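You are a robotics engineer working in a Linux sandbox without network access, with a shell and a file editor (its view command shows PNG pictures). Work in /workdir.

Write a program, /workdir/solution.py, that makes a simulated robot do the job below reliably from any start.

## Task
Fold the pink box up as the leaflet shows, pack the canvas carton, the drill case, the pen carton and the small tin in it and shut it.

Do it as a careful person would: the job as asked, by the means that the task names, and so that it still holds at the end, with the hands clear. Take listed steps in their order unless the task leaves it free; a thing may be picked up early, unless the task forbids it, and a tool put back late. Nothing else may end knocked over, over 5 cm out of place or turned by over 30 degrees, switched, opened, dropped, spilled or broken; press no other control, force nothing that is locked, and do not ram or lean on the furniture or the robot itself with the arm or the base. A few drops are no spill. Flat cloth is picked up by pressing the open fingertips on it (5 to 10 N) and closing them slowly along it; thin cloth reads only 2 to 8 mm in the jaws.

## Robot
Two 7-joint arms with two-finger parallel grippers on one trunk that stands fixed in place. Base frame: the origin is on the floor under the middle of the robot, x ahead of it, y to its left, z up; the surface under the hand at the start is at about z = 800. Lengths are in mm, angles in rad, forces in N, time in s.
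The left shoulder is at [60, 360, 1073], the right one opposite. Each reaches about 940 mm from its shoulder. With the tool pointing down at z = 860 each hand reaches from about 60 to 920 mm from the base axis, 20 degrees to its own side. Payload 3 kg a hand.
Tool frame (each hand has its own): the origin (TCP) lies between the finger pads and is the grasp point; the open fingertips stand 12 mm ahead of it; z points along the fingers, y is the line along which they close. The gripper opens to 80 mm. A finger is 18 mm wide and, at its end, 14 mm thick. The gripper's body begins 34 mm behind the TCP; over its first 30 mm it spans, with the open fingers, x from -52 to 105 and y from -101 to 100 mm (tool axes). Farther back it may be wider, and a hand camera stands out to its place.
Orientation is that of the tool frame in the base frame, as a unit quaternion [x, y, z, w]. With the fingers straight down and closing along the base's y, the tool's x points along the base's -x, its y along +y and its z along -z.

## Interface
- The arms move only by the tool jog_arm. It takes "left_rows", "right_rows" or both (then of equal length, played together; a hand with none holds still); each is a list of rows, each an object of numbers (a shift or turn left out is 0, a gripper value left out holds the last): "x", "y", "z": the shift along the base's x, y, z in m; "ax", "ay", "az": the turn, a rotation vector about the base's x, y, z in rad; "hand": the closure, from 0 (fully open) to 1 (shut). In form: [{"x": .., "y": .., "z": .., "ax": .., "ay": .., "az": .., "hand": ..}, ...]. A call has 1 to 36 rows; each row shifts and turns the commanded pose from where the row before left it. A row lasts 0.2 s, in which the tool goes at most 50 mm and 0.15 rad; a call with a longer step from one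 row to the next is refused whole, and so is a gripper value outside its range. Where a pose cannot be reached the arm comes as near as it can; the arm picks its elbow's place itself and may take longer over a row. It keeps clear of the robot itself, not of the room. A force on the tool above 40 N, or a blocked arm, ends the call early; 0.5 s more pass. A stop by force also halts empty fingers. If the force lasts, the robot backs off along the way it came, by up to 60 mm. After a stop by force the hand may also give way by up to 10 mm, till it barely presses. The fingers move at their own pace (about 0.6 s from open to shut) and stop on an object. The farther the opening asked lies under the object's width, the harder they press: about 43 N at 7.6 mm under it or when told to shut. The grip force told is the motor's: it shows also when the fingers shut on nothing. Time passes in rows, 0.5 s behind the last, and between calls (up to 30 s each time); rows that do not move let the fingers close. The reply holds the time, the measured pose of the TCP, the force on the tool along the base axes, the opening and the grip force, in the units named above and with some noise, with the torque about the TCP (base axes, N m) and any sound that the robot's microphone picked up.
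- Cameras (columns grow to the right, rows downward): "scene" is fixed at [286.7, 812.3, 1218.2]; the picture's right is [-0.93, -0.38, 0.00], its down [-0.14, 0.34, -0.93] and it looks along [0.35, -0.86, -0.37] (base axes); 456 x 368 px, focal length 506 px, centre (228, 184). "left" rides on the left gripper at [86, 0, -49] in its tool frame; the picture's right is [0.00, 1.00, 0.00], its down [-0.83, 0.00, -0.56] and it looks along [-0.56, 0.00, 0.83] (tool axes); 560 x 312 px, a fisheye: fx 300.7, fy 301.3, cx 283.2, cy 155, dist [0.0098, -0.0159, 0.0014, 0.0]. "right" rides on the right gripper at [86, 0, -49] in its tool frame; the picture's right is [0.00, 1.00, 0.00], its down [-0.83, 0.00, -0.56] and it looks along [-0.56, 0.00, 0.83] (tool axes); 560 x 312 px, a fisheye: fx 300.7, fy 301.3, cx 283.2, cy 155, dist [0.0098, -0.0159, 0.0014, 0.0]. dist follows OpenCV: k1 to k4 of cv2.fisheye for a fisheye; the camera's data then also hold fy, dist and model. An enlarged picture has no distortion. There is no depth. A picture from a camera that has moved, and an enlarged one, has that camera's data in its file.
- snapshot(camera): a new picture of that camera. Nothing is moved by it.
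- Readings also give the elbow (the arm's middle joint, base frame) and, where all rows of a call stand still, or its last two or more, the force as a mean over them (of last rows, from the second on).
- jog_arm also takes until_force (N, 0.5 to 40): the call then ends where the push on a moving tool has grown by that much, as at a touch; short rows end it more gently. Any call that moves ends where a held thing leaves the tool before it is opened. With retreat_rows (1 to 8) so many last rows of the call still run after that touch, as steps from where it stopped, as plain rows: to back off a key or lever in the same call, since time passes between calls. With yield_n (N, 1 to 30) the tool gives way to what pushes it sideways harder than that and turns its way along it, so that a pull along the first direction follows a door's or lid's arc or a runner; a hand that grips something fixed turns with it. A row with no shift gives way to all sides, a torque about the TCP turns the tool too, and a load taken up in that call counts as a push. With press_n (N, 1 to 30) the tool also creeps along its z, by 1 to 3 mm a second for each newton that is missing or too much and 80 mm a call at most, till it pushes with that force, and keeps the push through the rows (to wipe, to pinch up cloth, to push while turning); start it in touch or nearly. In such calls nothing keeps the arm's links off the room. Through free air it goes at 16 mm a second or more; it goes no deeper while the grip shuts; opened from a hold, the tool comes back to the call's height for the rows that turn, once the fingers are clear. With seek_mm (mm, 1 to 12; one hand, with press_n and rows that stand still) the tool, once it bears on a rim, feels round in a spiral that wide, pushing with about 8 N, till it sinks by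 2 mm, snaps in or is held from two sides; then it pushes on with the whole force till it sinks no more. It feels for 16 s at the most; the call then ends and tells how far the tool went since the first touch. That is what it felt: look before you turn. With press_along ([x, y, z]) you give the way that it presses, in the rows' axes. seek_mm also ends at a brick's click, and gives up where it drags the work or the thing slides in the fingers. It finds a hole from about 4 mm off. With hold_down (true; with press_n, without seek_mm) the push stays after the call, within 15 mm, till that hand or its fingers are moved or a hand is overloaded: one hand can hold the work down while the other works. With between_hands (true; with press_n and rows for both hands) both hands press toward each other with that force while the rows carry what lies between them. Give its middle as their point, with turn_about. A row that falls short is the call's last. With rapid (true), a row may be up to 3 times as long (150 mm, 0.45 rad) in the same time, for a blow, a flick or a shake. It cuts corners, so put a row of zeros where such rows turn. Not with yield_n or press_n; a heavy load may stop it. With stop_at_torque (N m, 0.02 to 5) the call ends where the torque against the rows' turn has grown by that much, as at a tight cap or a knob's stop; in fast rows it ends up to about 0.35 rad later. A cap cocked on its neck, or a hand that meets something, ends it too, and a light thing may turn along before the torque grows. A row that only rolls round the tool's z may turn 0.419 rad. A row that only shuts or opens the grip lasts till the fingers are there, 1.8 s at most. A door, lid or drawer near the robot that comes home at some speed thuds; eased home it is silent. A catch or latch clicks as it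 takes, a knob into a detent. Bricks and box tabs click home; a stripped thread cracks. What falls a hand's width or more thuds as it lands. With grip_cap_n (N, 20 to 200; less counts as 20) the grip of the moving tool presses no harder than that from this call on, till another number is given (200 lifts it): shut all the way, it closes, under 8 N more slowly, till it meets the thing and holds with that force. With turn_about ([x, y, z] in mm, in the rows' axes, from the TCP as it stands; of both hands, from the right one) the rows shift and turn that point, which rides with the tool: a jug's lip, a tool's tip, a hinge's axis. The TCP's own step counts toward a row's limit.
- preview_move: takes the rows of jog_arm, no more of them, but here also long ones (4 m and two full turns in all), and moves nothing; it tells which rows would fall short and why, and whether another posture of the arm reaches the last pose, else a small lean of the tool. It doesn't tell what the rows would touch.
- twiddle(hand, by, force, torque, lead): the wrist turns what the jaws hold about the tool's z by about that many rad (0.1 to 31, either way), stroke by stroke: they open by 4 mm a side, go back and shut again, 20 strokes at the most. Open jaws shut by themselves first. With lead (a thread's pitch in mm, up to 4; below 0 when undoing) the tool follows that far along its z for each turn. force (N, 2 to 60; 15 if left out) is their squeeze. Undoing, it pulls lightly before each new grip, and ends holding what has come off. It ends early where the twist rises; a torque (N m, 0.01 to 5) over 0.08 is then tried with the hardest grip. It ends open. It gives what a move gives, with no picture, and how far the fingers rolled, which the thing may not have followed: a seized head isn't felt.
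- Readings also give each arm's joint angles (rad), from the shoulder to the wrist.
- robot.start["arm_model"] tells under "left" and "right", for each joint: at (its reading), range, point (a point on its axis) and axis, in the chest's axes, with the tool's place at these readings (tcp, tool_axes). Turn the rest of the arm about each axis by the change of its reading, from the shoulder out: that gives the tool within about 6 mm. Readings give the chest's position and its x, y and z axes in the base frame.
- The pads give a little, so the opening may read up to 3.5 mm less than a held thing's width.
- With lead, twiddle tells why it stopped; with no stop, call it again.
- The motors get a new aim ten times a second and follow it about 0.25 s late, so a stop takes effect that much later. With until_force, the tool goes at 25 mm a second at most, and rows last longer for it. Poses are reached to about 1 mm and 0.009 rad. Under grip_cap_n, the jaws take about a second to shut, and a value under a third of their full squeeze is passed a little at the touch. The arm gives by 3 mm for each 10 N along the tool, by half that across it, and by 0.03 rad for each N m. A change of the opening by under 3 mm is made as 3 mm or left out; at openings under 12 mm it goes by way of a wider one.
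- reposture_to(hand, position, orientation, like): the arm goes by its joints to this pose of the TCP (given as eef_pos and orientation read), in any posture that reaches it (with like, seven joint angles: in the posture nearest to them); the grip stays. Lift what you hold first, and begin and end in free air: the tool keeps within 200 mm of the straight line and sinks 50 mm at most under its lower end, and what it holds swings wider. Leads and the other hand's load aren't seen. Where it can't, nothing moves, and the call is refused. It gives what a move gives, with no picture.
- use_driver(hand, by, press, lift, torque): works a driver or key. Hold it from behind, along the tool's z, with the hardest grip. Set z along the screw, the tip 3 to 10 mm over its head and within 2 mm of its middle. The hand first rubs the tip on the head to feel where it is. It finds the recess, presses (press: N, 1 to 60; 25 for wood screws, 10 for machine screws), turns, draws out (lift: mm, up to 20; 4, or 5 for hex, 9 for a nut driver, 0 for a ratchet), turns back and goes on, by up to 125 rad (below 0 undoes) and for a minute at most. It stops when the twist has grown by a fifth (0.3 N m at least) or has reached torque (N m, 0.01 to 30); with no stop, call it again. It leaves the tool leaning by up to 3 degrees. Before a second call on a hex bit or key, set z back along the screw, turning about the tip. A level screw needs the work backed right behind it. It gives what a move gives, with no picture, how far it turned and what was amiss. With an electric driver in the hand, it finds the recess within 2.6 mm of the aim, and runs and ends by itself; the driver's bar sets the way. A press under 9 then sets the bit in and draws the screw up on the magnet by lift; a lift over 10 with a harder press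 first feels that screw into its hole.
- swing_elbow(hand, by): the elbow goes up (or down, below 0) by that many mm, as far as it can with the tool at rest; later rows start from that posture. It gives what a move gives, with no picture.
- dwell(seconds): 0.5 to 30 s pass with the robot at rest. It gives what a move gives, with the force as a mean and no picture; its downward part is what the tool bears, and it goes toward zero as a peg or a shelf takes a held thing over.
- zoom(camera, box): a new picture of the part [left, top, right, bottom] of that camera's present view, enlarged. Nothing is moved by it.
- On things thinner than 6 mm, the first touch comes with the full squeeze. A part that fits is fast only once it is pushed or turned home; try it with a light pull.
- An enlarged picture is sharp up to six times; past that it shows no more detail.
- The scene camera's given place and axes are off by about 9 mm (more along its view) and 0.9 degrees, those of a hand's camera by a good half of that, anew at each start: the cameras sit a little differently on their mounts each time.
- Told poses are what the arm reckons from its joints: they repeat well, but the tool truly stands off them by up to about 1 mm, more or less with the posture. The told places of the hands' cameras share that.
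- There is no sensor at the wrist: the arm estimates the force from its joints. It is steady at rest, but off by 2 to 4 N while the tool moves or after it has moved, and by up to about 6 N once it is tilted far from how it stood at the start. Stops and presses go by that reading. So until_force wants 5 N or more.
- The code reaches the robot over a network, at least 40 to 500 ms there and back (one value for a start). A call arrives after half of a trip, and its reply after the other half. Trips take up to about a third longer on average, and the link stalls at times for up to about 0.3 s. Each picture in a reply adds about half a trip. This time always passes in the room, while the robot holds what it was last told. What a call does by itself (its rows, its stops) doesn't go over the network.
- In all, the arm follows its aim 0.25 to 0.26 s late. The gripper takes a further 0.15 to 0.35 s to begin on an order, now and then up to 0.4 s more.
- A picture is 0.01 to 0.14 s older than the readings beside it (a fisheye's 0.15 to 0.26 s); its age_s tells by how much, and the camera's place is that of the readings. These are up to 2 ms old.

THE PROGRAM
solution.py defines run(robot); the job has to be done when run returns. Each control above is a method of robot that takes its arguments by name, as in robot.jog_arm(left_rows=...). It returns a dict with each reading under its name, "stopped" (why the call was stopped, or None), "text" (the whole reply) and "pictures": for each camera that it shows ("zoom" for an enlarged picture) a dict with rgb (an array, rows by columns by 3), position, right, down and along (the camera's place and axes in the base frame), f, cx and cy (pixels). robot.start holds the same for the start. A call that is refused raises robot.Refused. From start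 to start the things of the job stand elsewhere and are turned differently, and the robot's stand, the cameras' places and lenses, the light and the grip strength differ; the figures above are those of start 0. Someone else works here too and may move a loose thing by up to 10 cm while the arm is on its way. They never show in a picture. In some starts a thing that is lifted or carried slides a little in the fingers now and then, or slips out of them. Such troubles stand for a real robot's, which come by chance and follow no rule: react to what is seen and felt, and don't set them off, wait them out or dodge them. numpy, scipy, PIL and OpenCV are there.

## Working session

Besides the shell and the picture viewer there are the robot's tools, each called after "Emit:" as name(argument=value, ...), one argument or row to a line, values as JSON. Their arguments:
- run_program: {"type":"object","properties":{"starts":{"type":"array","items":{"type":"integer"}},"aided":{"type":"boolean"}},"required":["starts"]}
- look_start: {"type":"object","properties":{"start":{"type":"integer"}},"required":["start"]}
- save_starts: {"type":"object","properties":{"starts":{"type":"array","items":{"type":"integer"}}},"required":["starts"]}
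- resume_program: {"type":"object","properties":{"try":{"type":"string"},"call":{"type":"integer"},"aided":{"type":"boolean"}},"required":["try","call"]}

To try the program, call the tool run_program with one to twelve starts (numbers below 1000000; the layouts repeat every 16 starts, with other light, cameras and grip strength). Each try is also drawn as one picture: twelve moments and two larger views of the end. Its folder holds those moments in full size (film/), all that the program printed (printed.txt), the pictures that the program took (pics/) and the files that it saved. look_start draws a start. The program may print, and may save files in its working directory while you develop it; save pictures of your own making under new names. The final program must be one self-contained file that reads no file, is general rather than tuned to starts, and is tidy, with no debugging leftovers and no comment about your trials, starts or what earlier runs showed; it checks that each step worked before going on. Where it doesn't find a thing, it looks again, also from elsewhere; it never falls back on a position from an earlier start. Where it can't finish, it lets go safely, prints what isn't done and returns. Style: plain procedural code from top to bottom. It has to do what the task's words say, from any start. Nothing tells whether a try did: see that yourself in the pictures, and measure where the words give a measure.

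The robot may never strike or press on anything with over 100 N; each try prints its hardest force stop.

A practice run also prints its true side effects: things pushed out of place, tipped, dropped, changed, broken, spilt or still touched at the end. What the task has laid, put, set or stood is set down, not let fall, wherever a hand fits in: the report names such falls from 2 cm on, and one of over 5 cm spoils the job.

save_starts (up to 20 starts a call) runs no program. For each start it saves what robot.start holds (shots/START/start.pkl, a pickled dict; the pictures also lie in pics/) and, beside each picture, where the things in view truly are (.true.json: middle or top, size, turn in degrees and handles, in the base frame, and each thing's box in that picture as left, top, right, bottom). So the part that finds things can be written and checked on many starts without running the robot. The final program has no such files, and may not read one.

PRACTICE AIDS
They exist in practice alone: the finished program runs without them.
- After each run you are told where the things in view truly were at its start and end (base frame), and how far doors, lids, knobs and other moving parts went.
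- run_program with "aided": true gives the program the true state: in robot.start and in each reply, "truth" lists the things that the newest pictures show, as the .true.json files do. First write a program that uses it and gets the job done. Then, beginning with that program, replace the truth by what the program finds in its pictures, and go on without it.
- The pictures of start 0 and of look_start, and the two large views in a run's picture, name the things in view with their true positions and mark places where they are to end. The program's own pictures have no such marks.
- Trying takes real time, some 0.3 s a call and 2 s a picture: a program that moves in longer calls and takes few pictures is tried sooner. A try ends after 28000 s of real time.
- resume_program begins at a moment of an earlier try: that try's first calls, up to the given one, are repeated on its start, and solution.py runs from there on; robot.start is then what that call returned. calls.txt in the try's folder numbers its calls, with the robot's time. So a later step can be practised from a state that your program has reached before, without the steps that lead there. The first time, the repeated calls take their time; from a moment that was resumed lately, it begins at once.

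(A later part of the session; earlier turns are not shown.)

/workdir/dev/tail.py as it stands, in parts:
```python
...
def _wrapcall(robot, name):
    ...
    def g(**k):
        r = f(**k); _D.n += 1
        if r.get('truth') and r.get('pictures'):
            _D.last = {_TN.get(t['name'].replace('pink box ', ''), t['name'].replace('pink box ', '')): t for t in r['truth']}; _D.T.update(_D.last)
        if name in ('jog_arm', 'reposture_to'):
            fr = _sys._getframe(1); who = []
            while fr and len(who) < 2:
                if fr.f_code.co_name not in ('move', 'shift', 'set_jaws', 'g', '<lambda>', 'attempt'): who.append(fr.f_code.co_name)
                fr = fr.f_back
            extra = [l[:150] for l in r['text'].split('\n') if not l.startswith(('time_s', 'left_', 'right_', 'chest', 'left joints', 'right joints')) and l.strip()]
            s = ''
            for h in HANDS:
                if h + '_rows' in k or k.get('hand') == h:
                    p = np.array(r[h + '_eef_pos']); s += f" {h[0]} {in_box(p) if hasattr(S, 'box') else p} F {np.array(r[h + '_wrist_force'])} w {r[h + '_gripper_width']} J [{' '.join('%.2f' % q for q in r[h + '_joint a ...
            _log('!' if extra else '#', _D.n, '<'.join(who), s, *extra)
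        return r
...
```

```bash
cd /workdir; wc dev/pinch.py dev/lid040.py dev/lib.py
```

```text
  221   781 13759 dev/pinch.py
   30   108  2560 dev/lid040.py
   55   235  2629 dev/lib.py
  306  1124 18948 total
```

```bash
cd /workdir && cat dev/pinch.py; cat dev/lid040.py
```

```text
from lib import *
FL={'left side':((91.5,0),(1,0),53.25),'right side':((-91.5,0),(-1,0),53.25),'left lid wing':((86.7,-237),(1,0),44),'right lid wing':((-86.7,-237),(-1,0),44),'lid flap':((0,-303),(0,-1),44)}
def look(name,w=55):
    H,n,Lf=FL[name]
    r=zoomat(W(H[0]+n[0]*20,H[1]+n[1]*20,20),w)
    if not any(t['name'].endswith(name) for t in r['truth']): r=zoomat(W(H[0]+n[0]*20,H[1]+n[1]*20,20),20)
    return g.T[name]['now'] if any(t['name'].endswith(name) for t in r['truth']) else None
def frame(name):
    H,n,Lf=FL[name]; return W(H[0],H[1],0),g.B@np.array([n[0],n[1],0.]),Lf
def PA(H,n,a,phi,w,dz):
    """outer corner of finger A at a inside the hinge, dz over the card, hand rolled by phi"""
    Z=np.array([0,0,1.]);t=np.radians(phi)
    m=n*np.cos(t)+Z*np.sin(t); z=n*np.sin(t)-Z*np.cos(t)
    y=-m if (n[0]-n[1])>0 else m
    R=np.c_[np.cross(y,z),y,z]
    return (H-n*a+Z*(3+dz)+m*(w/2+12.9)-z*12.3,R,float(np.clip(1-w/80,0,1)))
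U=np.array([0,0,1.])
def state():
    c0,B0=g.c.copy(),g.B.copy(); zoomat(W(0,0,0),30); box()
    return (g.c-c0)[:2], round(np.degrees(np.arctan2((g.B@B0.T)[1,0],(g.B@B0.T)[0,0])),1)
def yaw(): return np.degrees(np.arctan2(g.B[1,0],g.B[0,0]))
def hv(w): return float(np.clip(1-w/80,0,1))
def twist(P,Q,d,dyaw,press=10,step=15,flip=0):
    P=np.array(P,float);Q=np.array(Q,float); m=(P+Q)/2; w=min(80,np.linalg.norm(Q-P)-13)
    a=(np.degrees(np.arctan2(*(Q-P)[::-1]))-90+yaw()+dyaw/2+90)%180-90-dyaw/2+flip
    R=Rz(a)@DOWN; p=W(m[0],m[1],15.3)
    call(right=[(p+40*U,R,hv(w)),(p+3*U,R)],note='#',step=45,turn=.15); call(right=[(p-press*U,R)],step=6,note='#')
    q=p-press*U+np.array([d[0],d[1],0.])
    call(right=[(q,Rz(dyaw)@R)],step=step,turn=.08)
    call(right=[(q+(press+30)*U,Rz(dyaw)@R)],step=15,note='#')
    s=state(); log('@',P,Q,d,dyaw,press,step,'->',*s,'junction err',(W(m[0],m[1],0)-q)[:2])
def place(c,yw,Pb=(-85,-113.5),tol=(5,2),press=10,via=None):
    """drag the flat blank to centre c / yaw yw by the junction"""
    for it in range(9):
        dy=(yw-yaw()+180)%360-180; d=np.array(c)-g.c[:2]
        if np.linalg.norm(d)<tol[0] and abs(dy)<tol[1]: return
        tgt=np.array([c[0],c[1],0])+Rz(yw)@np.array([Pb[0],Pb[1],0.])
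        if via is not None and abs(dy)>35: tgt[:2]=via
        d=(tgt-W(Pb[0],Pb[1],0))[:2]*1.15; d*=min(1,80/np.linalg.norm(d))
        twist((Pb[0],Pb[1]+46.5),(Pb[0],Pb[1]-46.5),d,np.clip(dy*1.2,-25,25),press)
def HP(H,n,th,r,off=0,sgn=1):
    t=np.radians(th); u=n*np.cos(t)+U*np.sin(t); v=-n*np.sin(t)+U*np.cos(t)
    return H+r*u+off*v, np.c_[np.cross(sgn*v,-u),sgn*v,-u]
def clampfold(h,Hb,nb,Lf,thh=30,d=15,top=128,name=None):
    H=W(Hb[0],Hb[1],1.5); n=g.B@np.array([nb[0],nb[1],0.])
    sgn=1 if HP(H,n,90,0)[1][:,0]@np.array([-1,0.3,0])>0 else -1
    _,R=HP(H,n,thh,0,0,sgn); u=-R[:,2]; v=sgn*R[:,1]; t=np.radians(thh)
    w0=d*np.tan(t)+3/np.cos(t)
    p=H+Lf*n-1.5*U+v*w0/2-u*(d-12.3)
    call(**{h:[(p+40*n+90*U,R,hv(50)),(p+35*n+10*U,R),(p,R)]},step=35,turn=.15)
    grip(h,hv(w0+2))
    r=Lf-d+12.3
    call(**{h:[(HP(H,n,thh,r,0,sgn)[0],R)]},step=10); grip(h,1); log('@ clamp',look(name),g.r[h+'_gripper_width'],g.T['pink box']['centre'])
    call(**{h:[HP(H,n,a,r,0,sgn) for a in np.linspace(thh,top,14)[1:]]},turn=.15); log('@ top',look(name),g.T['pink box']['centre'],g.T['pink box']['tilt'])
    call(**{h:[HP(H,n,a,r,0,sgn) for a in np.linspace(top,75,8)[1:]]},turn=.15)
    grip(h,hv(30)); p,R=g.cmd[h]
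    call(**{h:[(p-R[:,2]*40,R),(p+90*U,HP(H,n,90,r,0,sgn)[1])]}); log('@ rest',look(name),*state())
SIDE={'left':1,'right':-1}
def RB(): return g.B@Rz(-90)   # hand frame that is natural in pose F
def tiltR(s,deg):  # lean the hand outward on side s
    return g.B@Ry(s*deg)@Rz(-90)@DOWN
def wallpose(h,Y,th,rho=46):
    s=SIDE[h]; t=np.radians(th); return W(s*(91.5+rho*np.cos(t)),Y,1.5+rho*np.sin(t)),tiltR(s,90-th)
def hold(h,Y,th=66,rho=46):
    p,R=wallpose(h,Y,th,rho)
    call(**{h:[(p-R[:,2]*40+50*U,R,hv(50)),(p-R[:,2]*40,R),(p,R)]},step=35,turn=.15,note='#'); grip(h,1); log('hold',h,g.r[h+'_gripper_width'])
def raise_(h,Y,th0=66,th=88,rho=46):
    call(**{h:[wallpose(h,Y,a,rho) for a in np.linspace(th0,th,4)[1:]]})
def unhold(h):
    grip(h,hv(40)); p,R=g.cmd[h]; call(**{h:[(p-R[:,2]*40,R),(p-R[:,2]*40+50*U,R)]},note='#')
def ear(h,e,z=42,Xh=106,top=178):
    s=SIDE[h]; R=tiltR(s,10)
    def P(a,off=14,r=42):
        t=np.radians(a); return W(s*(Xh-r*np.sin(t)+off*np.cos(t)),e*(83.3+r*np.cos(t)+off*np.sin(t)),z)
    call(**{h:[(P(0,32)+80*U,R,1),(P(0,32),R)]},step=35,turn=.15,note='#')
    call(**{h:[(P(a),R) for a in np.linspace(0,top,13)]})
    nm=f"{h} {'front' if e>0 else 'back'} ear"; zoomat(W(s*80,e*83,30),40); log('@ top',nm,g.T[nm]['now'],angles())
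    call(**{h:[(P(a),R) for a in np.linspace(top,60,5)]+[(P(60)+80*U,R)]},note='#')
    zoomat(W(s*80,e*83,30),40); log('@ rest',nm,g.T[nm]['now'],angles(),*state())

def FP(Y,Z,tilt,w,corner,X=35):
    """far finger's corner (0 inner, 1 outer) at box (X,Y,Z); tips point toward the back by tilt"""
    R=g.B@Rx(-tilt)@Rz(180)@DOWN
    return W(X,Y,Z)-R[:,1]*(w/2+12.9*corner)-R[:,2]*12.3,R,hv(w)
def fang():
    zoomat(W(0,90,30),60); return ' '.join(f"{k}={g.T[k]['now']:.0f}" for k in ('front wall','wall top','inner wall','left side','right side','left front ear','right front ear') if k in g.T)
def inner(th,r):
    b=np.radians((th-90)/2); t=np.radians(th)
    return 86.5-6.6*np.sin(b)+r*np.cos(t)+1.5*np.sin(t),54.7+6.6*np.cos(b)+r*np.sin(t)-1.5*np.cos(t)
def AB(A,d,w,pitch,nrm=None):
    """left hand: tip centre of finger A at box point A, finger B in direction d; nrm: touch a plane with this normal"""
    y=np.array(d,float); y/=np.linalg.norm(y); z=Rx(-pitch)@np.array([0,0,-1.]); z-=y*(z@y); z/=np.linalg.norm(z)
    R=np.c_[np.cross(y,z),y,z]; A=np.array(A,float)
    if nrm is not None: A=A+nrm*(8.6*abs(R[:,0]@nrm)+6.45*abs(y@nrm))
    return W(*(A+y*(w/2+6.45)-z*12.3)),g.B@R,hv(w)
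def chain(f,b,r):
    """point on the outer face, r from the top hinge; front wall at f, fold b"""
    e=lambda a:np.array([0,np.cos(np.radians(a)),np.sin(np.radians(a))])
    b1=min(b*0.85,90) if b<110 else 90
    P=np.array([0,86.5,1.5])+53.2*e(f)+6.6*e(f+b1)+(r-6.6)*e(f+b); n=e(f+b-90)
    return P+1.5*n,n
def over(f,b,r,XA,XB,zB,pitch,dY=-20):
    P,n=chain(f,b,r); P[0]=XA
    d=np.array([XB-XA,dY,min(0,zB-(P+8*n)[2])]); w=min(80,np.linalg.norm(d)-6.45)
    return AB(P,d,w,pitch,n)

def snd(): return [l for l in g.r['text'].split('\n') if 'sound' in l or 'click' in l]
def slide(h,c,yw,n=12):
    """move the held tray to centre c, yaw yw"""
    p,R=pose(g.r,h); pb=L(p); Rb=g.B.T@R; y0=yaw(); c0=g.c.copy(); c1=np.array([c[0],c[1],800.])
    way=[]
    for t in np.linspace(0,1,n+1):
        B=Rz(y0+(yw-y0)*t); way.append((c0+(c1-c0)*t+B@pb,B@Rb))
    call(**{h:way},step=25,turn=.1); g.c=c1; g.B=Rz(yw); log('@ slid',*state(),g.T['pink box']['centre'],yaw())
def grab(h,s,Y=0,flip=0,z=42):
    R=g.B@Rz(90+flip)@DOWN; p=W(s*91.5,Y,z)
    call(**{h:[(p+70*U,R,hv(36)),(p,R)]},step=35,turn=.15,note='#'); grip(h,1)
def overfold(h,Hb,nb,name,a0=-56,press=8):
    H=W(Hb[0],Hb[1],0); n=g.B@np.array([nb[0],nb[1],0.])
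    def P(x,z,phi=None,w=None,dz=0):
        if phi is None: phi=np.degrees(np.arctan2(z-3,x-a0)); w=np.hypot(z-3,x-a0)-12.9
        t=np.radians(phi); m=n*np.cos(t)+U*np.sin(t); zz=n*np.sin(t)-U*np.cos(t)
        y=m if np.cross(n,-U)@np.array([-1,-.5,0])>0 else -m
        return H+n*x+U*(z+dz)-m*w/2-zz*12.3,np.c_[np.cross(y,zz),y,zz],hv(w)
    call(**{h:[P(35,18,dz=70),P(35,18,dz=3)]},step=35,turn=.15,note='#'); call(**{h:[P(35,18,dz=-press)]},step=5); log('@ set',look(name))
    call(**{h:[P(x,z,dz=-press) for x,z in ((28,18),(20,21),(12,23.5),(4,25),(-3,25),(-9,24),(-15,21.6))]},step=2.5,turn=.04); log('@ 130',look(name),*state())
    w=np.hypot(18.6,a0+15)-12.9
    call(**{h:[P(-19,18,14,w,-press)[:2],P(-22,13,5,w,-press)[:2],P(-24.5,6,0,w,-press-4)[:2]]},step=4,turn=.06); log('@ flat',look(name),*state())
    call(**{h:[P(-23,14,0,w)[:2],P(-14,30,0,w)[:2],P(0,42,0,w)[:2],P(8,60,0,w)[:2]]},step=8,note='#'); rel(h,(0,0,50),note='#'); log('@ rest',look(name),*state())
SLOT={'drill case':((5,25.5),0,52,90),'canvas carton':((-48.5,-10),21.5,45,90),'pen carton':((58,-10),21.5,26,90),'small tin':((9.5,-59),0,45,0)}
def pack(h,name,c,yw):
    (X,Y),off,wd,ty=SLOT[name]; sh=np.array([60,360 if h=='left' else -360])
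    az=np.degrees(np.arctan2(c[1]-sh[1],c[0]-sh[0])); a=(yw-az+90)%180-90+az if ty else az
    if h=='left': ty=-ty
    R1=g.B@Rz(ty)@DOWN; p1=W(X,Y-off,25.3); R0=Rz(a)@DOWN
    p0=np.array([c[0],c[1],822.3])+R0@R1.T@(g.B@np.array([0,-off,0.]))
    p,R=g.cmd[h]
    call(**{h:[(np.r_[p[:2],max(p[2],920)],R),(p0+100*U,R0,hv(wd+22)),(p0,R0)]},step=35,turn=.15,note='#'); f0=g.robot.dwell(seconds=.5)[h+'_wrist_force']
    g.r=g.robot.jog_arm(**{h+'_rows':[{'hand':1}]},grip_cap_n=20)
    call(**{h:[(p0+90*U,R0)]},step=20); f1=g.robot.dwell(seconds=.5)[h+'_wrist_force']; log('@ weight',name,np.array(f1)-f0,g.r[h+'_gripper_force'])
    call(**{h:[(p1+87*U,R1),(p1+25*U,R1)]},step=30,turn=.15,note='#'); call(**{h:[(p1-1*U,R1)]},step=6,until_force=8)
    grip(h,hv(wd+6)); rel(h,(0,0,90),note='#'); snap(h)
    if name in g.T: log('@ placed',name,L(g.T[name]['centre']),g.T[name]['yaw'],g.T[name]['tilt'])
def e_(a): return np.array([0,-np.cos(np.radians(a)),np.sin(np.radians(a))])
def lidpt(b,a,r): return np.array([0,-86.5,1.5])+53.3*e_(b)+r*e_(a)
def lang():
    zoomat(W(0,-60,90),70); r=zoomat(W(0,-86,40),25); t=g.T['pink box']
    return ' '.join(f"{k}={g.T[k]['now']:.0f}" for k in ('back wall','lid','lid flap','left lid wing','right lid wing') if k in g.T)+f" box {L(t['centre'])} tilt {t['tilt']}"
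def pusher(b,a,r,p,w=50):
    R=Rx(p)@Rz(90)@DOWN; P=lidpt(b,a,r)+1.5*e_(a-90)
    if r>163: P=P+R[:,2]*18
    return W(*(P+R[:,0]*8.6-R[:,2]*12.3)),g.B@R,hv(w)
def lang(b=60,a=90):
    F={}
    for P,w in ((W(*lidpt(b,a,60)),62),(W(*lidpt(b,a,150)),25),(W(*(lidpt(b,a,0)*.5+[0,-43,0])),12)):
        for t in zoomat(P,w)['truth']: F[t['name'].replace('pink box ','')]=t
        if all(k in F for k in ('back wall','lid','lid flap','pink box')): break
    t=g.T['pink box']
    return ' '.join(f"{k}={F[k]['now']:.0f}" for k in ('back wall','lid','lid flap','left lid wing','right lid wing') if k in F)+f" box {L(t['centre'])} tilt {t['tilt']}"
def pusher(b,a,r,p,w=20,X=-40):
    R=Rx(p)@Rz(90)@DOWN; P=lidpt(b,a,r)+1.5*e_(a-90)+[X,0,0]
    if r>163: P=P+R[:,2]*16+R[:,0]*1.5
    return W(*(P+R[:,0]*8.6-R[:,2]*12.3)),g.B@R,hv(w)
SLOT={'drill case':((30,24),0,52,22),'canvas carton':((-7,-10),24,45,0),'pen carton':((-43,-5),0,26,-22),'small tin':((33,-57),0,45,22)}
def pickup(h,c,yw,wd,off=0,tin=False):
    sh=np.array([60,360 if h=='left' else -360])
    az=np.degrees(np.arctan2(c[1]-sh[1],c[0]-sh[0])); a=az if tin else (yw-az+90)%180-90+az
    R0=Rz(a)@DOWN; p0=np.array([c[0],c[1],822.3])+R0[:,0]*off
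    p,R=g.cmd[h]
    call(**{h:[(np.r_[p[:2],max(p[2],920)],R),(p0+100*U,R0,hv(wd+22)),(p0,R0)]},step=35,turn=.15,note='#')
    g.r=g.robot.jog_arm(**{h+'_rows':[{'hand':1}]},grip_cap_n=20)
    call(**{h:[(p0+90*U,R0)]},step=20)
def putdown(h,p1,R1,wd):
    call(**{h:[(p1+87*U,R1),(p1+25*U,R1)]},step=30,turn=.15,note='#'); call(**{h:[(p1-1*U,R1)]},step=6,until_force=8)
    grip(h,hv(wd+5))
def pack(name,c,yw):
    (X,Y),off,wd,push=SLOT[name]; h='right'
    pickup(h,c,yw,wd,off,name=='small tin')
    R1=g.B@Rz(90)@DOWN; putdown(h,W(X,Y-off,25.3),R1,wd)
    if push:
        s=np.sign(push); face=X-s*wd/2
        call(right=[(W(X,Y,44),R1)],note='#'); call(right=[(W(face-s*21,Y,44),R1,1)],note='#'); grip(h,1)
        call(right=[(W(face-s*21,Y,26),R1),(W(face+push-s*14,Y,26),R1),(W(face+push-s*18,Y,30),R1)],step=8)
    rel(h,(0,0,90),note='#'); snap(h); st=state()
    if name in g.T: log('@ placed',name,L(g.T[name]['centre']),g.T[name]['yaw'],g.T[name]['tilt'],*st)
def flappt(b,a,th,r): return lidpt(b,a,163.2)+r*e_(a+th)+1.5*e_(a+th-90)
def tipat(P,p,w=40,X=0):
    R=Rx(p)@Rz(90)@DOWN
    return W(*(P+[X,0,0]+R[:,0]*8.6-R[:,2]*12.3)),g.B@R,hv(w)
def cornerat(b,a,p,s=12):
    return tipat(lidpt(b,a,163.2)+1.5*e_(a-90)+(Rx(p)@np.array([0,-1.5,-s])),p)
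def cradle(phi,dz=0,w=70):
    R=Rx(phi+9)@DOWN; A=np.array([0,-89.3,55.5+dz])+R[:,2]*10
    return W(*(A+R[:,1]*w/2-R[:,2]*12.3)),g.B@R,hv(w)
def tucker(P,w=40):
    R=Rx(-45)@Rz(-90)@DOWN
    return W(*(P-R[:,2]*12.3+R[:,0]*8.6)),g.B@R,hv(w)
def jj(): log('J',g.r['left_joint angles'],g.r['right_joint angles'],g.r['left_elbow'],g.r['right_elbow'])
def home(h,p):
    g.r=g.robot.reposture_to(hand=h,position=list(map(float,p)),orientation=[0,1,0,0],like=[0,0,0,2.25,0,1,0]); g.cmd[h]=pose(g.r,h)
def wingpose(b,t0=20,s=90,dep=32):
    P=lidpt(b,b,s)+dep*e_(b+90)+[-86.7+2,0,0]
    return W(*P),g.B@Rx(t0-b)@Rz(90)@DOWN
def lidtip(b,a,p,r=150,w=20,X=0): return tipat(lidpt(b,a,r)+1.5*e_(a-90),p,w,X)
def flat(a,r,roll,w):
    R=Rx(180-a)@Rz(roll)@DOWN
    return W(*(lidpt(90,a,r)+1.5*e_(a-90)-R[:,2]*12.3)),g.B@R,hv(w)
def cradle(phi,gap=0,w=70):
    f=np.radians(phi); R=Rx(phi+np.degrees(np.arcsin((1.5+8.8*np.cos(f)-(2+gap)*np.sin(f))/w)))@DOWN
    return W(*(np.array([0,-88.5-gap,46])+R[:,1]*w/2-R[:,2]*12.3)),g.B@R,hv(w)
def bedge(P,p,w):
    R=Rx(p)@DOWN
    return W(*(np.array(P,float)-R[:,1]*(w/2+12.9)-R[:,2]*12.3)),g.B@R,hv(w)
def btip(b,a,r,p,w): return bedge(lidpt(b,a,r)+1.5*e_(a-90),p,w)
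def flapgrip(b,th,r=34.3,ex=0):
    P=lidpt(b,b,163.2+ex)+r*e_(b+th)
    return W(*P),g.B@Rx(90-b-th)@DOWN
def midtip(b,a,r,p,roll,w=0):
    """leading edge of the closed fingers on the lid's outer face"""
    R=Rx(p)@Rz(roll)@DOWN; t=np.radians(roll); lead=8.6*abs(np.sin(t))+(12.9+w/2)*abs(np.cos(t))
    return W(*(lidpt(b,a,r)+1.5*e_(a-90)-Rx(p)@np.array([0,lead,0])-R[:,2]*12.3)),g.B@R,hv(w)
import sys; sys.path.insert(0,'/workdir/dev')
from pinch import *
def run(robot):
    init(robot); snap('right'); box(); xe=523
    g.r=robot.jog_arm(right_rows=[{'hand':hv(40)}],grip_cap_n=200)
    home('left',(480,300,1000)); home('right',(560,-420,1000)); jj()
    R=g.B@Rx(-45)@Rz(-90)@DOWN; p=W(0,90.5,53.7)-R[:,2]*12.3
    q,Q=flapgrip(0,64)
    call(right=[(q-Q[:,2]*70,Q,hv(44)),(q,Q)],left=[(p+80*U,R,hv(60)),(p+4*U,R)],step=35,turn=.15); call(left=[(p-6*U,R)],step=5); grip('right',1)
    call(right=[flapgrip(b,64-b*.2,ex=1) for b in range(4,89,4)],step=18); log(lang(88,88)); jj()
    call(right=[flapgrip(b,64-(b-40)*.36) for b in range(82,39,-6)],step=25); log(lang(40,40))
    grip('right',hv(60))
    p,R=g.cmd['right']; call(right=[(p+60*U,R),(W(0,-330,240),g.B@Rz(45)@DOWN)],step=35,turn=.15); log(lang(30,30))
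    call(right=[tipat(np.array([0,-360,170]),38,0),tipat(np.array([0,-350,60]),38,0),lidtip(14,14,38,w=0)],step=30,turn=.15); log(lang(30,30))
    call(right=[midtip(b,b,150,p,ro) for b,p,ro in ((30,45,90),(45,45,90),(55,45,90))],step=20,turn=.15); log(lang(55,55))
    call(right=[midtip(b,b,150,p,ro) for b,p,ro in ((60,45,60),(65,45,30),(70,45,0))]+[btip(b,b,150,45,w) for b,w in ((74,16),(78,32),(82,48),(86,64),(90,80))],step=20,turn=.15); log(lang(90,90))
    call(right=[btip(90,a,r,p,80) for a,r,p in ((105,150,45),(120,140,42),(135,110,36),(145,85,30))],step=20); log(lang(90,145))
    call(right=[cradle(35,8,80),cradle(34,0,80)],step=5,turn=.06); log(lang(90,145))
    rel('left',g.B@(0,70,20))
    call(right=[cradle(28,0,80),cradle(21,0,80)],step=5,turn=.06); log(lang(90,159))
    call(left=[tucker(flappt(90,159,64,24)+[0,25,20]),tucker(flappt(90,159,64,24)+[0,5,3])],step=25)
    call(left=[tucker(flappt(90,159,t,24)) for t in (70,85)],step=4); log(lang(90,158))
    call(left=[tucker(flappt(90,159,t,24)) for t in (95,105,116)],step=4); log(lang(90,158))
    call(left=[tucker(flappt(90,180-f,116,24)) for f in (19,17,15,13.5)],right=[cradle(f,0,80) for f in (19,17,14.5,12)],step=40); log(lang(90,168))
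    call(left=[tucker(np.array([0,100,75])),tucker(np.array([0,160,130]))],step=25); log(lang(90,168))
    call(right=[cradle(6,0,80),cradle(0,0,80)],step=5,turn=.04); log(lang(90,180),snd())
    call(right=[cradle(-4,0,80)],step=5,turn=.04); log(lang(90,180),snd())
    rel('right',(0,-3,8),step=4); log(lang(90,180));rel('right',(0,0,15),step=4); log(lang(90,180));
    rel('right',(0,-10,150),step=10); log(lang(90,180)); 
    robot.dwell(seconds=10); log(lang(90,180)); snap('right'); snap('scene'); jj()
```

```bash
cd /workdir && sed -i "s/'left joints', 'right joints'))/'left joints', 'right joints', 'stops so far'))/" dev/tail.py && ls runs/045_start10 runs/045_start10/film | head -50; sed -n '/^== 5/,$p' runs/045_start10/log.txt | sed -E 's/stops so far.*//' | cut -c1-200 | head -50; cat dev/kin.py | head -60
```

```text
runs/045_start10:
calls.txt
film
film.png
log.txt
pics
pics.pkl
printed.txt
solution.py
state0.pkl
state1.pkl
state100.pkl
state2.pkl
state3.pkl
state4.pkl
state5.pkl

runs/045_start10/film:
00_0s.png
01_19s.png
02_43s.png
03_58s.png
04_83s.png
05_100s.png
06_127s.png
07_150s.png
08_190s.png
09_225s.png
10_279s.png
11_311s.png
== 5 roll the front wall call 144
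! 145 release_wall<fold_front  l [110.4   8.9  42.4] F [-2.7 -0.3 -0.3] w 39.7 J [0.75 0.60 0.17 1.94 0.56 0.32 0.37] 
! 146 release_wall<fold_front  l [126.4   9.1 129.2] F [-1.3  0.  -1.6] w 39.7 J [0.75 0.40 0.13 2.01 0.50 0.46 0.45] 
! 147 park<fold_front  l [126.7   8.9 199.5] F [-1.3 -0.2 -1.1] w 39.7 J [0.76 0.28 0.11 1.99 0.43 0.59 0.53] 
! 148 travel<park  l [729.2  79.5 298.5] F [-1.   0.5 -0.9] w 79.7 J [0.17 -0.69 -0.37 2.59 -0.25 1.22 -0.03] 
! 149 travel<approach  r [-128.   -33.   128.6] F [ 0.9 -0.6  0. ] w 49.9 J [1.37 -0.74 -1.62 2.44 -0.47 0.83 -3.02] 
! 150 hold_wall<slide_tray  r [-109.4  -31.9   37.8] F [ 1.7 -0.1  1.2] w 49.9 J [1.64 -0.77 -1.95 2.46 -0.59 0.60 -2.99] 
! 151 hold_wall<slide_tray  r [-108.3  -32.1   40.7] F [1.  2.3 9. ] w 2.9 J [1.64 -0.78 -1.94 2.46 -0.58 0.61 -2.99] 
! 152 slide_tray<place_tray  r [-109.1  -34.9   41.1] F [ 1.8 -0.5  3.5] w 2.9 J [1.61 -0.57 -1.98 2.69 -0.53 0.19 -2.54] 
! 153 release_wall<slide_tray  r [-109.1  -34.7   41.1] F [1.1 0.2 0.3] w 39.7 J [1.61 -0.57 -1.97 2.69 -0.53 0.19 -2.54] 
! 154 release_wall<slide_tray  r [-125.5  -34.4  126.8] F [ 1.1  0.8 -0.2] w 39.7 J [1.10 -0.63 -1.45 2.72 -0.49 0.48 -2.53] 
! 155 travel<look_at  r [-30.7 -10.9 308.7] F [2.9 0.5 0.4] w 79.7 J [0.60 -0.18 -0.46 2.11 -0.04 1.45 0.17] 
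@ 156 r box 518.1,-269.4,59.8 cov 0.75 err 1.1,1.6,-0.2 lw=69(64) rw=61(65)
! 157 travel<approach  r [-127.2  -58.2  128.7] F [ 1.1 -0.1  1.5] w 49.9 J [1.18 -0.54 -1.48 2.65 -0.28 0.47 -2.68] 
! 158 hold_wall<roll_front  r [-108.7  -57.4   37. ] F [ 2.  -0.8  0.6] w 49.9 J [1.73 -0.55 -2.05 2.62 -0.34 0.20 -2.68] 
! 159 hold_wall<roll_front  r [-108.9  -57.4   37. ] F [ 1.9 -1.3  0.5] w 2.9 J [1.73 -0.55 -2.05 2.62 -0.34 0.20 -2.68] 
! 160 roll_front<fold_front  r [-92.4 -57.9  40.9] F [ 0.9 -0.6 -0.1] w 2.9 J [2.21 -0.31 -2.32 2.50 -0.51 0.48 -2.28] 
! 161 roll_front<fold_front  r [-91.9 -58.2  40.9] F [-3.3  0.  17.5] w 2.9 J [2.24 -0.31 -2.35 2.50 -0.50 0.48 -2.29] 
! 162 travel<approach  l [103.5 219.5 104. ] F [-2.4 -1.5  0.8] w 79.7 J [1.35 0.20 -0.31 2.39 1.54 0.17 -1.05] 
! 163 roll_front<fold_front  l [103.4 193.7 -31.8] F [-2.  -0.5  0.5] w 79.7 J [1.34 0.63 -0.36 2.14 2.07 0.34 -1.53] 
! 164 roll_front<fold_front  l [ 98.  117.9  59.7] F [-4.4  1.  -0.8] w 79.7 J [1.11 0.52 -0.35 2.07 1.79 0.75 -1.33] 
! 165 roll_front<fold_front  l [97.8 86.5 68.6] F [-3.   1.7 -1.9] w 79.7 J [1.10 0.65 -0.44 1.80 1.26 1.04 -0.89] 
! 166 roll_front<fold_front  l [77.6 78.3 71.4] F [-3.3  9.   0.6] w 76.8 J [1.10 0.68 -0.42 1.75 1.27 1.04 -0.85] 
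! 167 roll_front<fold_front  l [75.7 54.5 68. ] F [-5.5  7.9 -0.1] w 77.4 J [1.04 0.79 -0.41 1.55 1.17 1.20 -0.74] 
! 168 roll_front<fold_front  l [73.7 35.3 63.1] F [-5.3  3.4  2.5] w 71.7 J [1.03 0.90 -0.44 1.35 1.04 1.29 -0.62] 
! 169 roll_front<fold_front  l [72.7 36.3 59.5] F [-1.1  2.3  2.1] w 67.2 J [1.08 0.89 -0.47 1.37 1.00 1.24 -0.60] 
! 170 roll_front<fold_front  l [71.9 36.1 55.2] F [-2.5  3.2  4.5] w 64.6 J [1.12 0.89 -0.49 1.39 0.96 1.19 -0.57] 
! 171 roll_front<fold_front  l [70.4 35.8 54.1] F [-2.   3.6  8.8] w 59.8 J [1.23 0.90 -0.58 1.41 0.88 1.12 -0.51] 
! 172 roll_front<fold_front  l [68.3 38.  49.1] F [-0.9  3.   4.2] w 57.0 J [1.29 0.96 -0.64 1.33 0.74 1.18 -0.38] 
! 173 roll_front<fold_front  l [66.5 41.2 50.2] F [ 1.   2.8 10.8] w 56.3 J [1.27 0.95 -0.57 1.30 0.51 1.17 -0.22] 
! 174 roll_front<fold_front  l [ 48.5 105.   42.7] F [ 1.1 -1.2  3.3] w 80.0 J [1.69 0.90 -0.88 1.72 0.85 0.94 1.50] 
! 175 roll_front<fold_front  l [48.4 73.7 34.5] F [-0.6  0.8  1.9] w 45.1 J [1.42 0.96 -0.71 1.42 0.69 1.17 1.60] 
! 176 roll_front<fold_front  l [49.3 72.5 28.5] F [-4.3  8.6  4. ] w 27.8 J [1.37 0.94 -0.62 1.42 0.62 1.13 1.63] 
! 177 roll_front<fold_front  l [48.7 79.2 29.4] F [-4.1  6.2  6. ] w 10.9 J [1.39 0.92 -0.63 1.46 0.62 1.10 1.62] 
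! 178 roll_front<fold_front  l [48.8 79.1 29.3] F [-4.3  6.7  6.2] w 11.2 J [1.39 0.92 -0.63 1.46 0.62 1.10 1.62] 
! 179 roll_front<fold_front  l [47.8 82.4 28.9] F [ 0.9 -0.7  3.5] w 9.3 J [1.46 0.86 -0.65 1.62 0.64 0.88 1.61] 
! 180 roll_front<fold_front  l [47.8 82.7 29.1] F [-0.4 -0.4 -1.2] w 16.3 J [1.47 0.86 -0.65 1.62 0.64 0.88 1.61] 
! 181 roll_front<fold_front  l [47.9 82.6 24.2] F [-2.   1.1  4.3] w 16.3 J [1.46 0.87 -0.64 1.62 0.65 0.87 1.61] 
! 182 roll_front<fold_front  l [47.9 82.4 24.1] F [-2.9  1.2 13.2] w 16.3 J [1.47 0.87 -0.64 1.63 0.65 0.86 1.61] 
! 183 roll_front<fold_front  l [47.8 81.7 24.4] F [-3.7  3.  21.5] w 16.3 J [1.47 0.87 -0.64 1.63 0.65 0.86 1.61] 
! 184 roll_front<fold_front  l [47.9 81.3 24.3] F [-5.5  6.1 26.4] w 16.3 J [1.47 0.87 -0.64 1.63 0.65 0.84 1.61] 
! 185 roll_front<fold_front  l [48.  80.8 24.5] F [-0.2  0.2  0.9] w 40.3 J [1.47 0.86 -0.64 1.63 0.64 0.84 1.61] 
! 186 roll_front<fold_front  l [ 48.7  83.1 100. ] F [-2.3  1.6 -1.1] w 40.3 J [1.50 0.74 -0.70 1.64 0.55 0.97 1.65] 
! 187 park<front_is_locked  l [ 48.   83.4 141.2] F [-2.1  0.2 -0.8] w 40.3 J [1.52 0.68 -0.73 1.62 0.50 1.03 1.68] left hand out of reach, approached as far as the arm can: row 2 (row 2: the arm woul
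P Stopped: the arm falls short.  Not done: roll the front wall; fold the lid's wings; fold the lid's flap; set the wings upright.
! 188 back_off<let_go  l [ 48.1  83.4 140.9] F [-2.2  0.2 -0.8] w 40.3 J [1.52 0.68 -0.73 1.62 0.51 1.03 1.68] 
! 189 back_off<let_go  l [ 48.2  83.3 140.9] F [-2.1  0.2 -0.7] w 40.3 J [1.52 0.68 -0.73 1.62 0.51 1.03 1.68] left hand out of reach, approached as far as the arm can: row 1 (row 1: the arm would mee
P The left hand could not be taken clear: the arm falls short
! 190 back_off<let_go  r [-91.7 -59.   38.9] F [ 1.8 -1.1  0.1] w 35.8 J [2.24 -0.31 -2.35 2.50 -0.52 0.46 -2.27] 
! 191 back_off<let_go  r [-92.  -56.9 143.6] F [ 0.3 -0.2  0.1] w 35.8 J [2.05 0.11 -2.08 2.50 0.15 0.70 -2.76] 
import numpy as np,pickle
from scipy.spatial.transform import Rotation as Rot
from lib0 import *
M=pickle.load(open('/workdir/shots/0/start.pkl','rb'))['arm_model']
CH=np.array([0,0,1073.])
def rod(a,t):
    K=np.array([[0,-a[2],a[1]],[a[2],0,-a[0]],[-a[1],a[0],0]]); return np.eye(3)+np.sin(t)*K+(1-np.cos(t))*K@K
A={h:dict(at=np.array(m['at']),pt=np.array(m['point'])+CH,ax=np.array(m['axis'])/np.linalg.norm(m['axis'],axis=1)[:,None],tcp=np.array(m['tcp'])+CH,R=Rot.from_matrix(np.array(m['tool_axes']).T).as_matrix(),lim=np.array(m['range'])) for h,m in M.items()}
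def fk(h,q):
    a=A[h];R=np.eye(3);t=np.zeros(3);P=[];X=[]
    for i in range(7):
        P.append(R@a['pt'][i]+t);X.append(R@a['ax'][i])
        Q=rod(a['ax'][i],q[i]-a['at'][i]); t=R@(a['pt'][i]-Q@a['pt'][i])+t; R=R@Q
    return R@a['tcp']+t,R@a['R'],np.array(P),np.array(X)
def ik(h,p,R,q=None,n=80):
    a=A[h]; q=np.array(a['at'] if q is None else q,float)
    for it in range(n):
        p0,R0,P,X=fk(h,q)
        e=np.r_[(p-p0)/300,Rot.from_matrix(R@R0.T).as_rotvec()]
        if np.linalg.norm(e)<5e-4: break
        J=np.vstack([np.cross(X,p0-P).T/300,X.T])
        for k in range(2):
            d=J.T@np.linalg.solve(J@J.T+1e-3*np.eye(6),e)
            bad=((q<=a['lim'][:,0])&(d<0))|((q>=a['lim'][:,1])&(d>0))
            if not bad.any():break
            J[:,bad]=0
        q=np.clip(q+d*min(1,0.2/np.abs(d).max()),a['lim'][:,0],a['lim'][:,1])
    return q,np.linalg.norm(e)*300
def margin(h,q):
    l=A[h]['lim'];m=np.minimum(q-l[:,0],l[:,1]-q);return m.min(),int(m.argmin())+1
if __name__=='__main__':
    print(fk('right',[0.045, 0.305, 0.023, 2.475, -0.031, 0.361, -0.005])[0],fk('left',[0.627, 1.309, 0.208, 0.764, -0.23, 0.649, 0.003])[0])
    # tilt limits (deg) in four directions
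    for h,pts in (('right',[(x,y) for y in (-100,-300,-550) for x in (450,500,600,700,800,860)]),('left',[(x,y) for y in (-100,-200,-300) for x in (500,600,700)])):
        for x,y in pts:
            out=[]
            for name,f in (('point+x',lambda a:Ry(-a)),('-x',Ry),('+y',Rx),('-y',lambda a:Rx(-a))):
                q=None;ok=[]
                for a in range(0,91,5):
                    q,e=ik(h,np.array([x,y,830.]),f(a)@DOWN,q,40)
                    if e<2 and fk(h,q)[2][3][2]>1000: ok.append(a)
                out.append(f'{name}:{ok[0]}..{ok[-1]}' if ok else name+':none')
            print(h,x,y,*out)
```

View /workdir/start0/pics/000_scene.png

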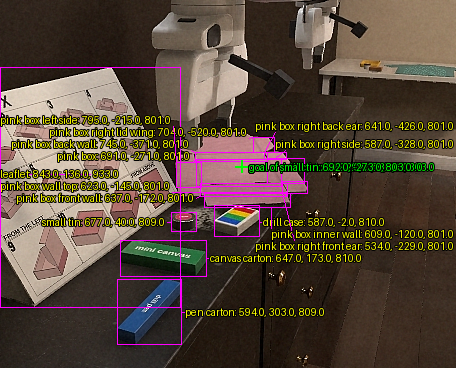

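```bash
cd /workdir && for r in 024 026; do echo == $r; cat runs/${r}_start13/solution.py | head -40; cat runs/${r}_start13/log.txt | cut -c1-200 | head -60; done
```

```text
== 024
import sys; sys.path.insert(0,'/workdir/dev')
from pinch import *
def snd(): return [l for l in g.r['text'].split('\n') if 'sound' in l or 'click' in l]
def run(robot):
    init(robot); zoomat(np.array([530,-270,800.]),60); box(); log(fang())
    D=lambda t:(0,np.cos(np.radians(t)),np.sin(np.radians(t)))
    th=9
    call(left=[AB((49,54-6.45,18),D(th),45,0)]); log(fang())
    call(left=[AB((49,62-6.45,14),D(th),24,0)]); log(fang()); snap('left')
    call(left=[AB((49,78.4-6.45,15),D(th),3.5,0)]); log(fang(),snd()); grip('left',1); log(fang(),g.r['left_gripper_width'],snd()); snap('left')
    for t in (4,0,-5,0):
        call(left=[AB((49,78.4-6.45,15),D(t),9.6-40*np.sin(np.radians(max(t,0))),0)[:2]]); log(t,fang(),snd())
    snap('left')
    grip('left',hv(50)); log(fang()); snap('left')
front wall=90 wall top=98 inner wall=41 left side=91 right side=90 left front ear=90 right front ear=90
 l [48.5 75.1 33.4] err [-0.8 -0.5 -1.3] 0.4 F [3.3 1.5 2.1] w 45.4
front wall=90 wall top=98 inner wall=49 left side=90 right side=90 left front ear=90 right front ear=90
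 l [49.  74.5 28. ] err [-2.7 -0.1 -1. ] 0.3 F [-0.7  1.9  3.3] w 24.1
front wall=90 wall top=83 inner wall=81 left side=89 right side=90 left front ear=91 right front ear=91
 l [48.6 79.8 28.3] err [-1.6 -0.4 -0.1] 0.3 F [-1.4  3.7  6.4] w 11.2
front wall=90 wall top=71 inner wall=109 left side=88 right side=90 left front ear=91 right front ear=90 []
front wall=90 wall top=71 inner wall=109 left side=88 right side=90 left front ear=91 right front ear=90 11.0 []
 l [48.2 81.2 28.1] err [-0.2 -0.8  0.1] 0.3 F [3.5 0.4 5.7] w 9.6
4 front wall=90 wall top=71 inner wall=109 left side=88 right side=90 left front ear=91 right front ear=90 []
 l [48.1 83.2 27.9] err [ 0.1 -0.9  0.6] 0.5 F [ 5.2 -1.8  5.5] w 9.2
0 front wall=90 wall top=70 inner wall=110 left side=88 right side=90 left front ear=91 right front ear=90 []
 l [48.2 84.1 27.1] err [ 0.2 -0.8  0.8] 1.3 F [ 7.2 -3.1  5.3] w 9.6
-5 front wall=90 wall top=70 inner wall=110 left side=88 right side=90 left front ear=91 right front ear=90 []
 l [48.8 83.2 27.4] err [-0.  -0.2  0.1] 0.3 F [3.9 0.6 5. ] w 9.4
0 front wall=90 wall top=75 inner wall=106 left side=88 right side=90 left front ear=91 right front ear=90 []
front wall=90 wall top=76 inner wall=103 left side=88 right side=90 left front ear=91 right front ear=90
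== 026
import sys; sys.path.insert(0,'/workdir/dev')
from pinch import *
def run(robot):
    init(robot); zoomat(np.array([530,-270,800.]),60); box(); log(fang())
    grip('left',hv(16))
    for z in (11,8,5,2,-1):
        call(left=[AB((49,75.2-6.45,z),(0,1,0),16,0)],step=5); log(z,fang(),snd(),g.T['pink box']['tilt'],g.r['right_wrist_force'])
    grip('left',hv(40)); rel('left',(0,0,70)); log(fang()); snap('left')
    call(left=[(np.array([480,150,1000.]),DOWN)],step=40,turn=.15)
    slide('right',(723,-270),-90); unhold('right'); snap('scene')
front wall=90 wall top=76 inner wall=102 left side=88 right side=90 right front ear=90
 l [47.7 84.5 22.5] err [-1.3 -1.3 -0.8] 0.4 F [-1.  -0.9  6.7] w 16.3 heard: click, click
11 front wall=90 wall top=80 inner wall=99 left side=89 right side=90 right front ear=90 ['heard: click, click'] 0 [-3.7, 0.6, 17.0]
 l [47.9 84.  22.7] err [-0.8 -1.1  2.4] 0.3 F [-0.5  1.  11.2] w 16.3
8 front wall=90 wall top=80 inner wall=99 left side=89 right side=90 right front ear=90 [] 0 [-2.3, 1.1, 16.6]
 l [47.8 83.7 22.2] err [-0.5 -1.2  4.9] 0.2 F [-0.3  2.1 16.5] w 16.3
5 front wall=90 wall top=82 inner wall=98 left side=89 right side=90 right front ear=90 [] 0 [-3.3, 0.5, 15.6]
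 l [47.7 83.9 21.1] err [-0.7 -1.3  6.8] 0.2 F [-0.7  3.1 19.3] w 16.3
2 front wall=90 wall top=87 inner wall=93 left side=89 right side=90 right front ear=90 [] 1 [-3.6, 0.1, 16.7]
 l [47.8 83.8 20.2] err [-0.6 -1.2  8.9] 0.3 F [-2.2  4.2 23.3] w 16.3
-1 front wall=90 wall top=89 inner wall=90 left side=89 right side=90 right front ear=90 [] 1 [-4.4, 0.1, 16.9]
 l [49.  84.3 79. ] err [-1.1 -0.  -2.3] 0.4 F [0.4 0.2 0.3] w 40.3
front wall=90 wall top=90 inner wall=90 left side=89 right side=90 right front ear=90
 l [416.1  48.6 197.5] err [-1.9  0.2 -2.5] 0.3 F [ 0.8 -0.3  0.1] w 40.3
 r [  84.5 -144.5   39.9] err [-0.5  0.4  0. ] 0.3 F [-4.5  0.9 15.7] w 2.8
@ slid [-1.  1.] 0.0 [722.0, -269.0, 801.0] -89.99999999999999
# r [-89.2 -44.5 124.3] err [-0.3 -1.2 -5.6] 0.5 F [-1.   2.4  3.9] w 39.8
```

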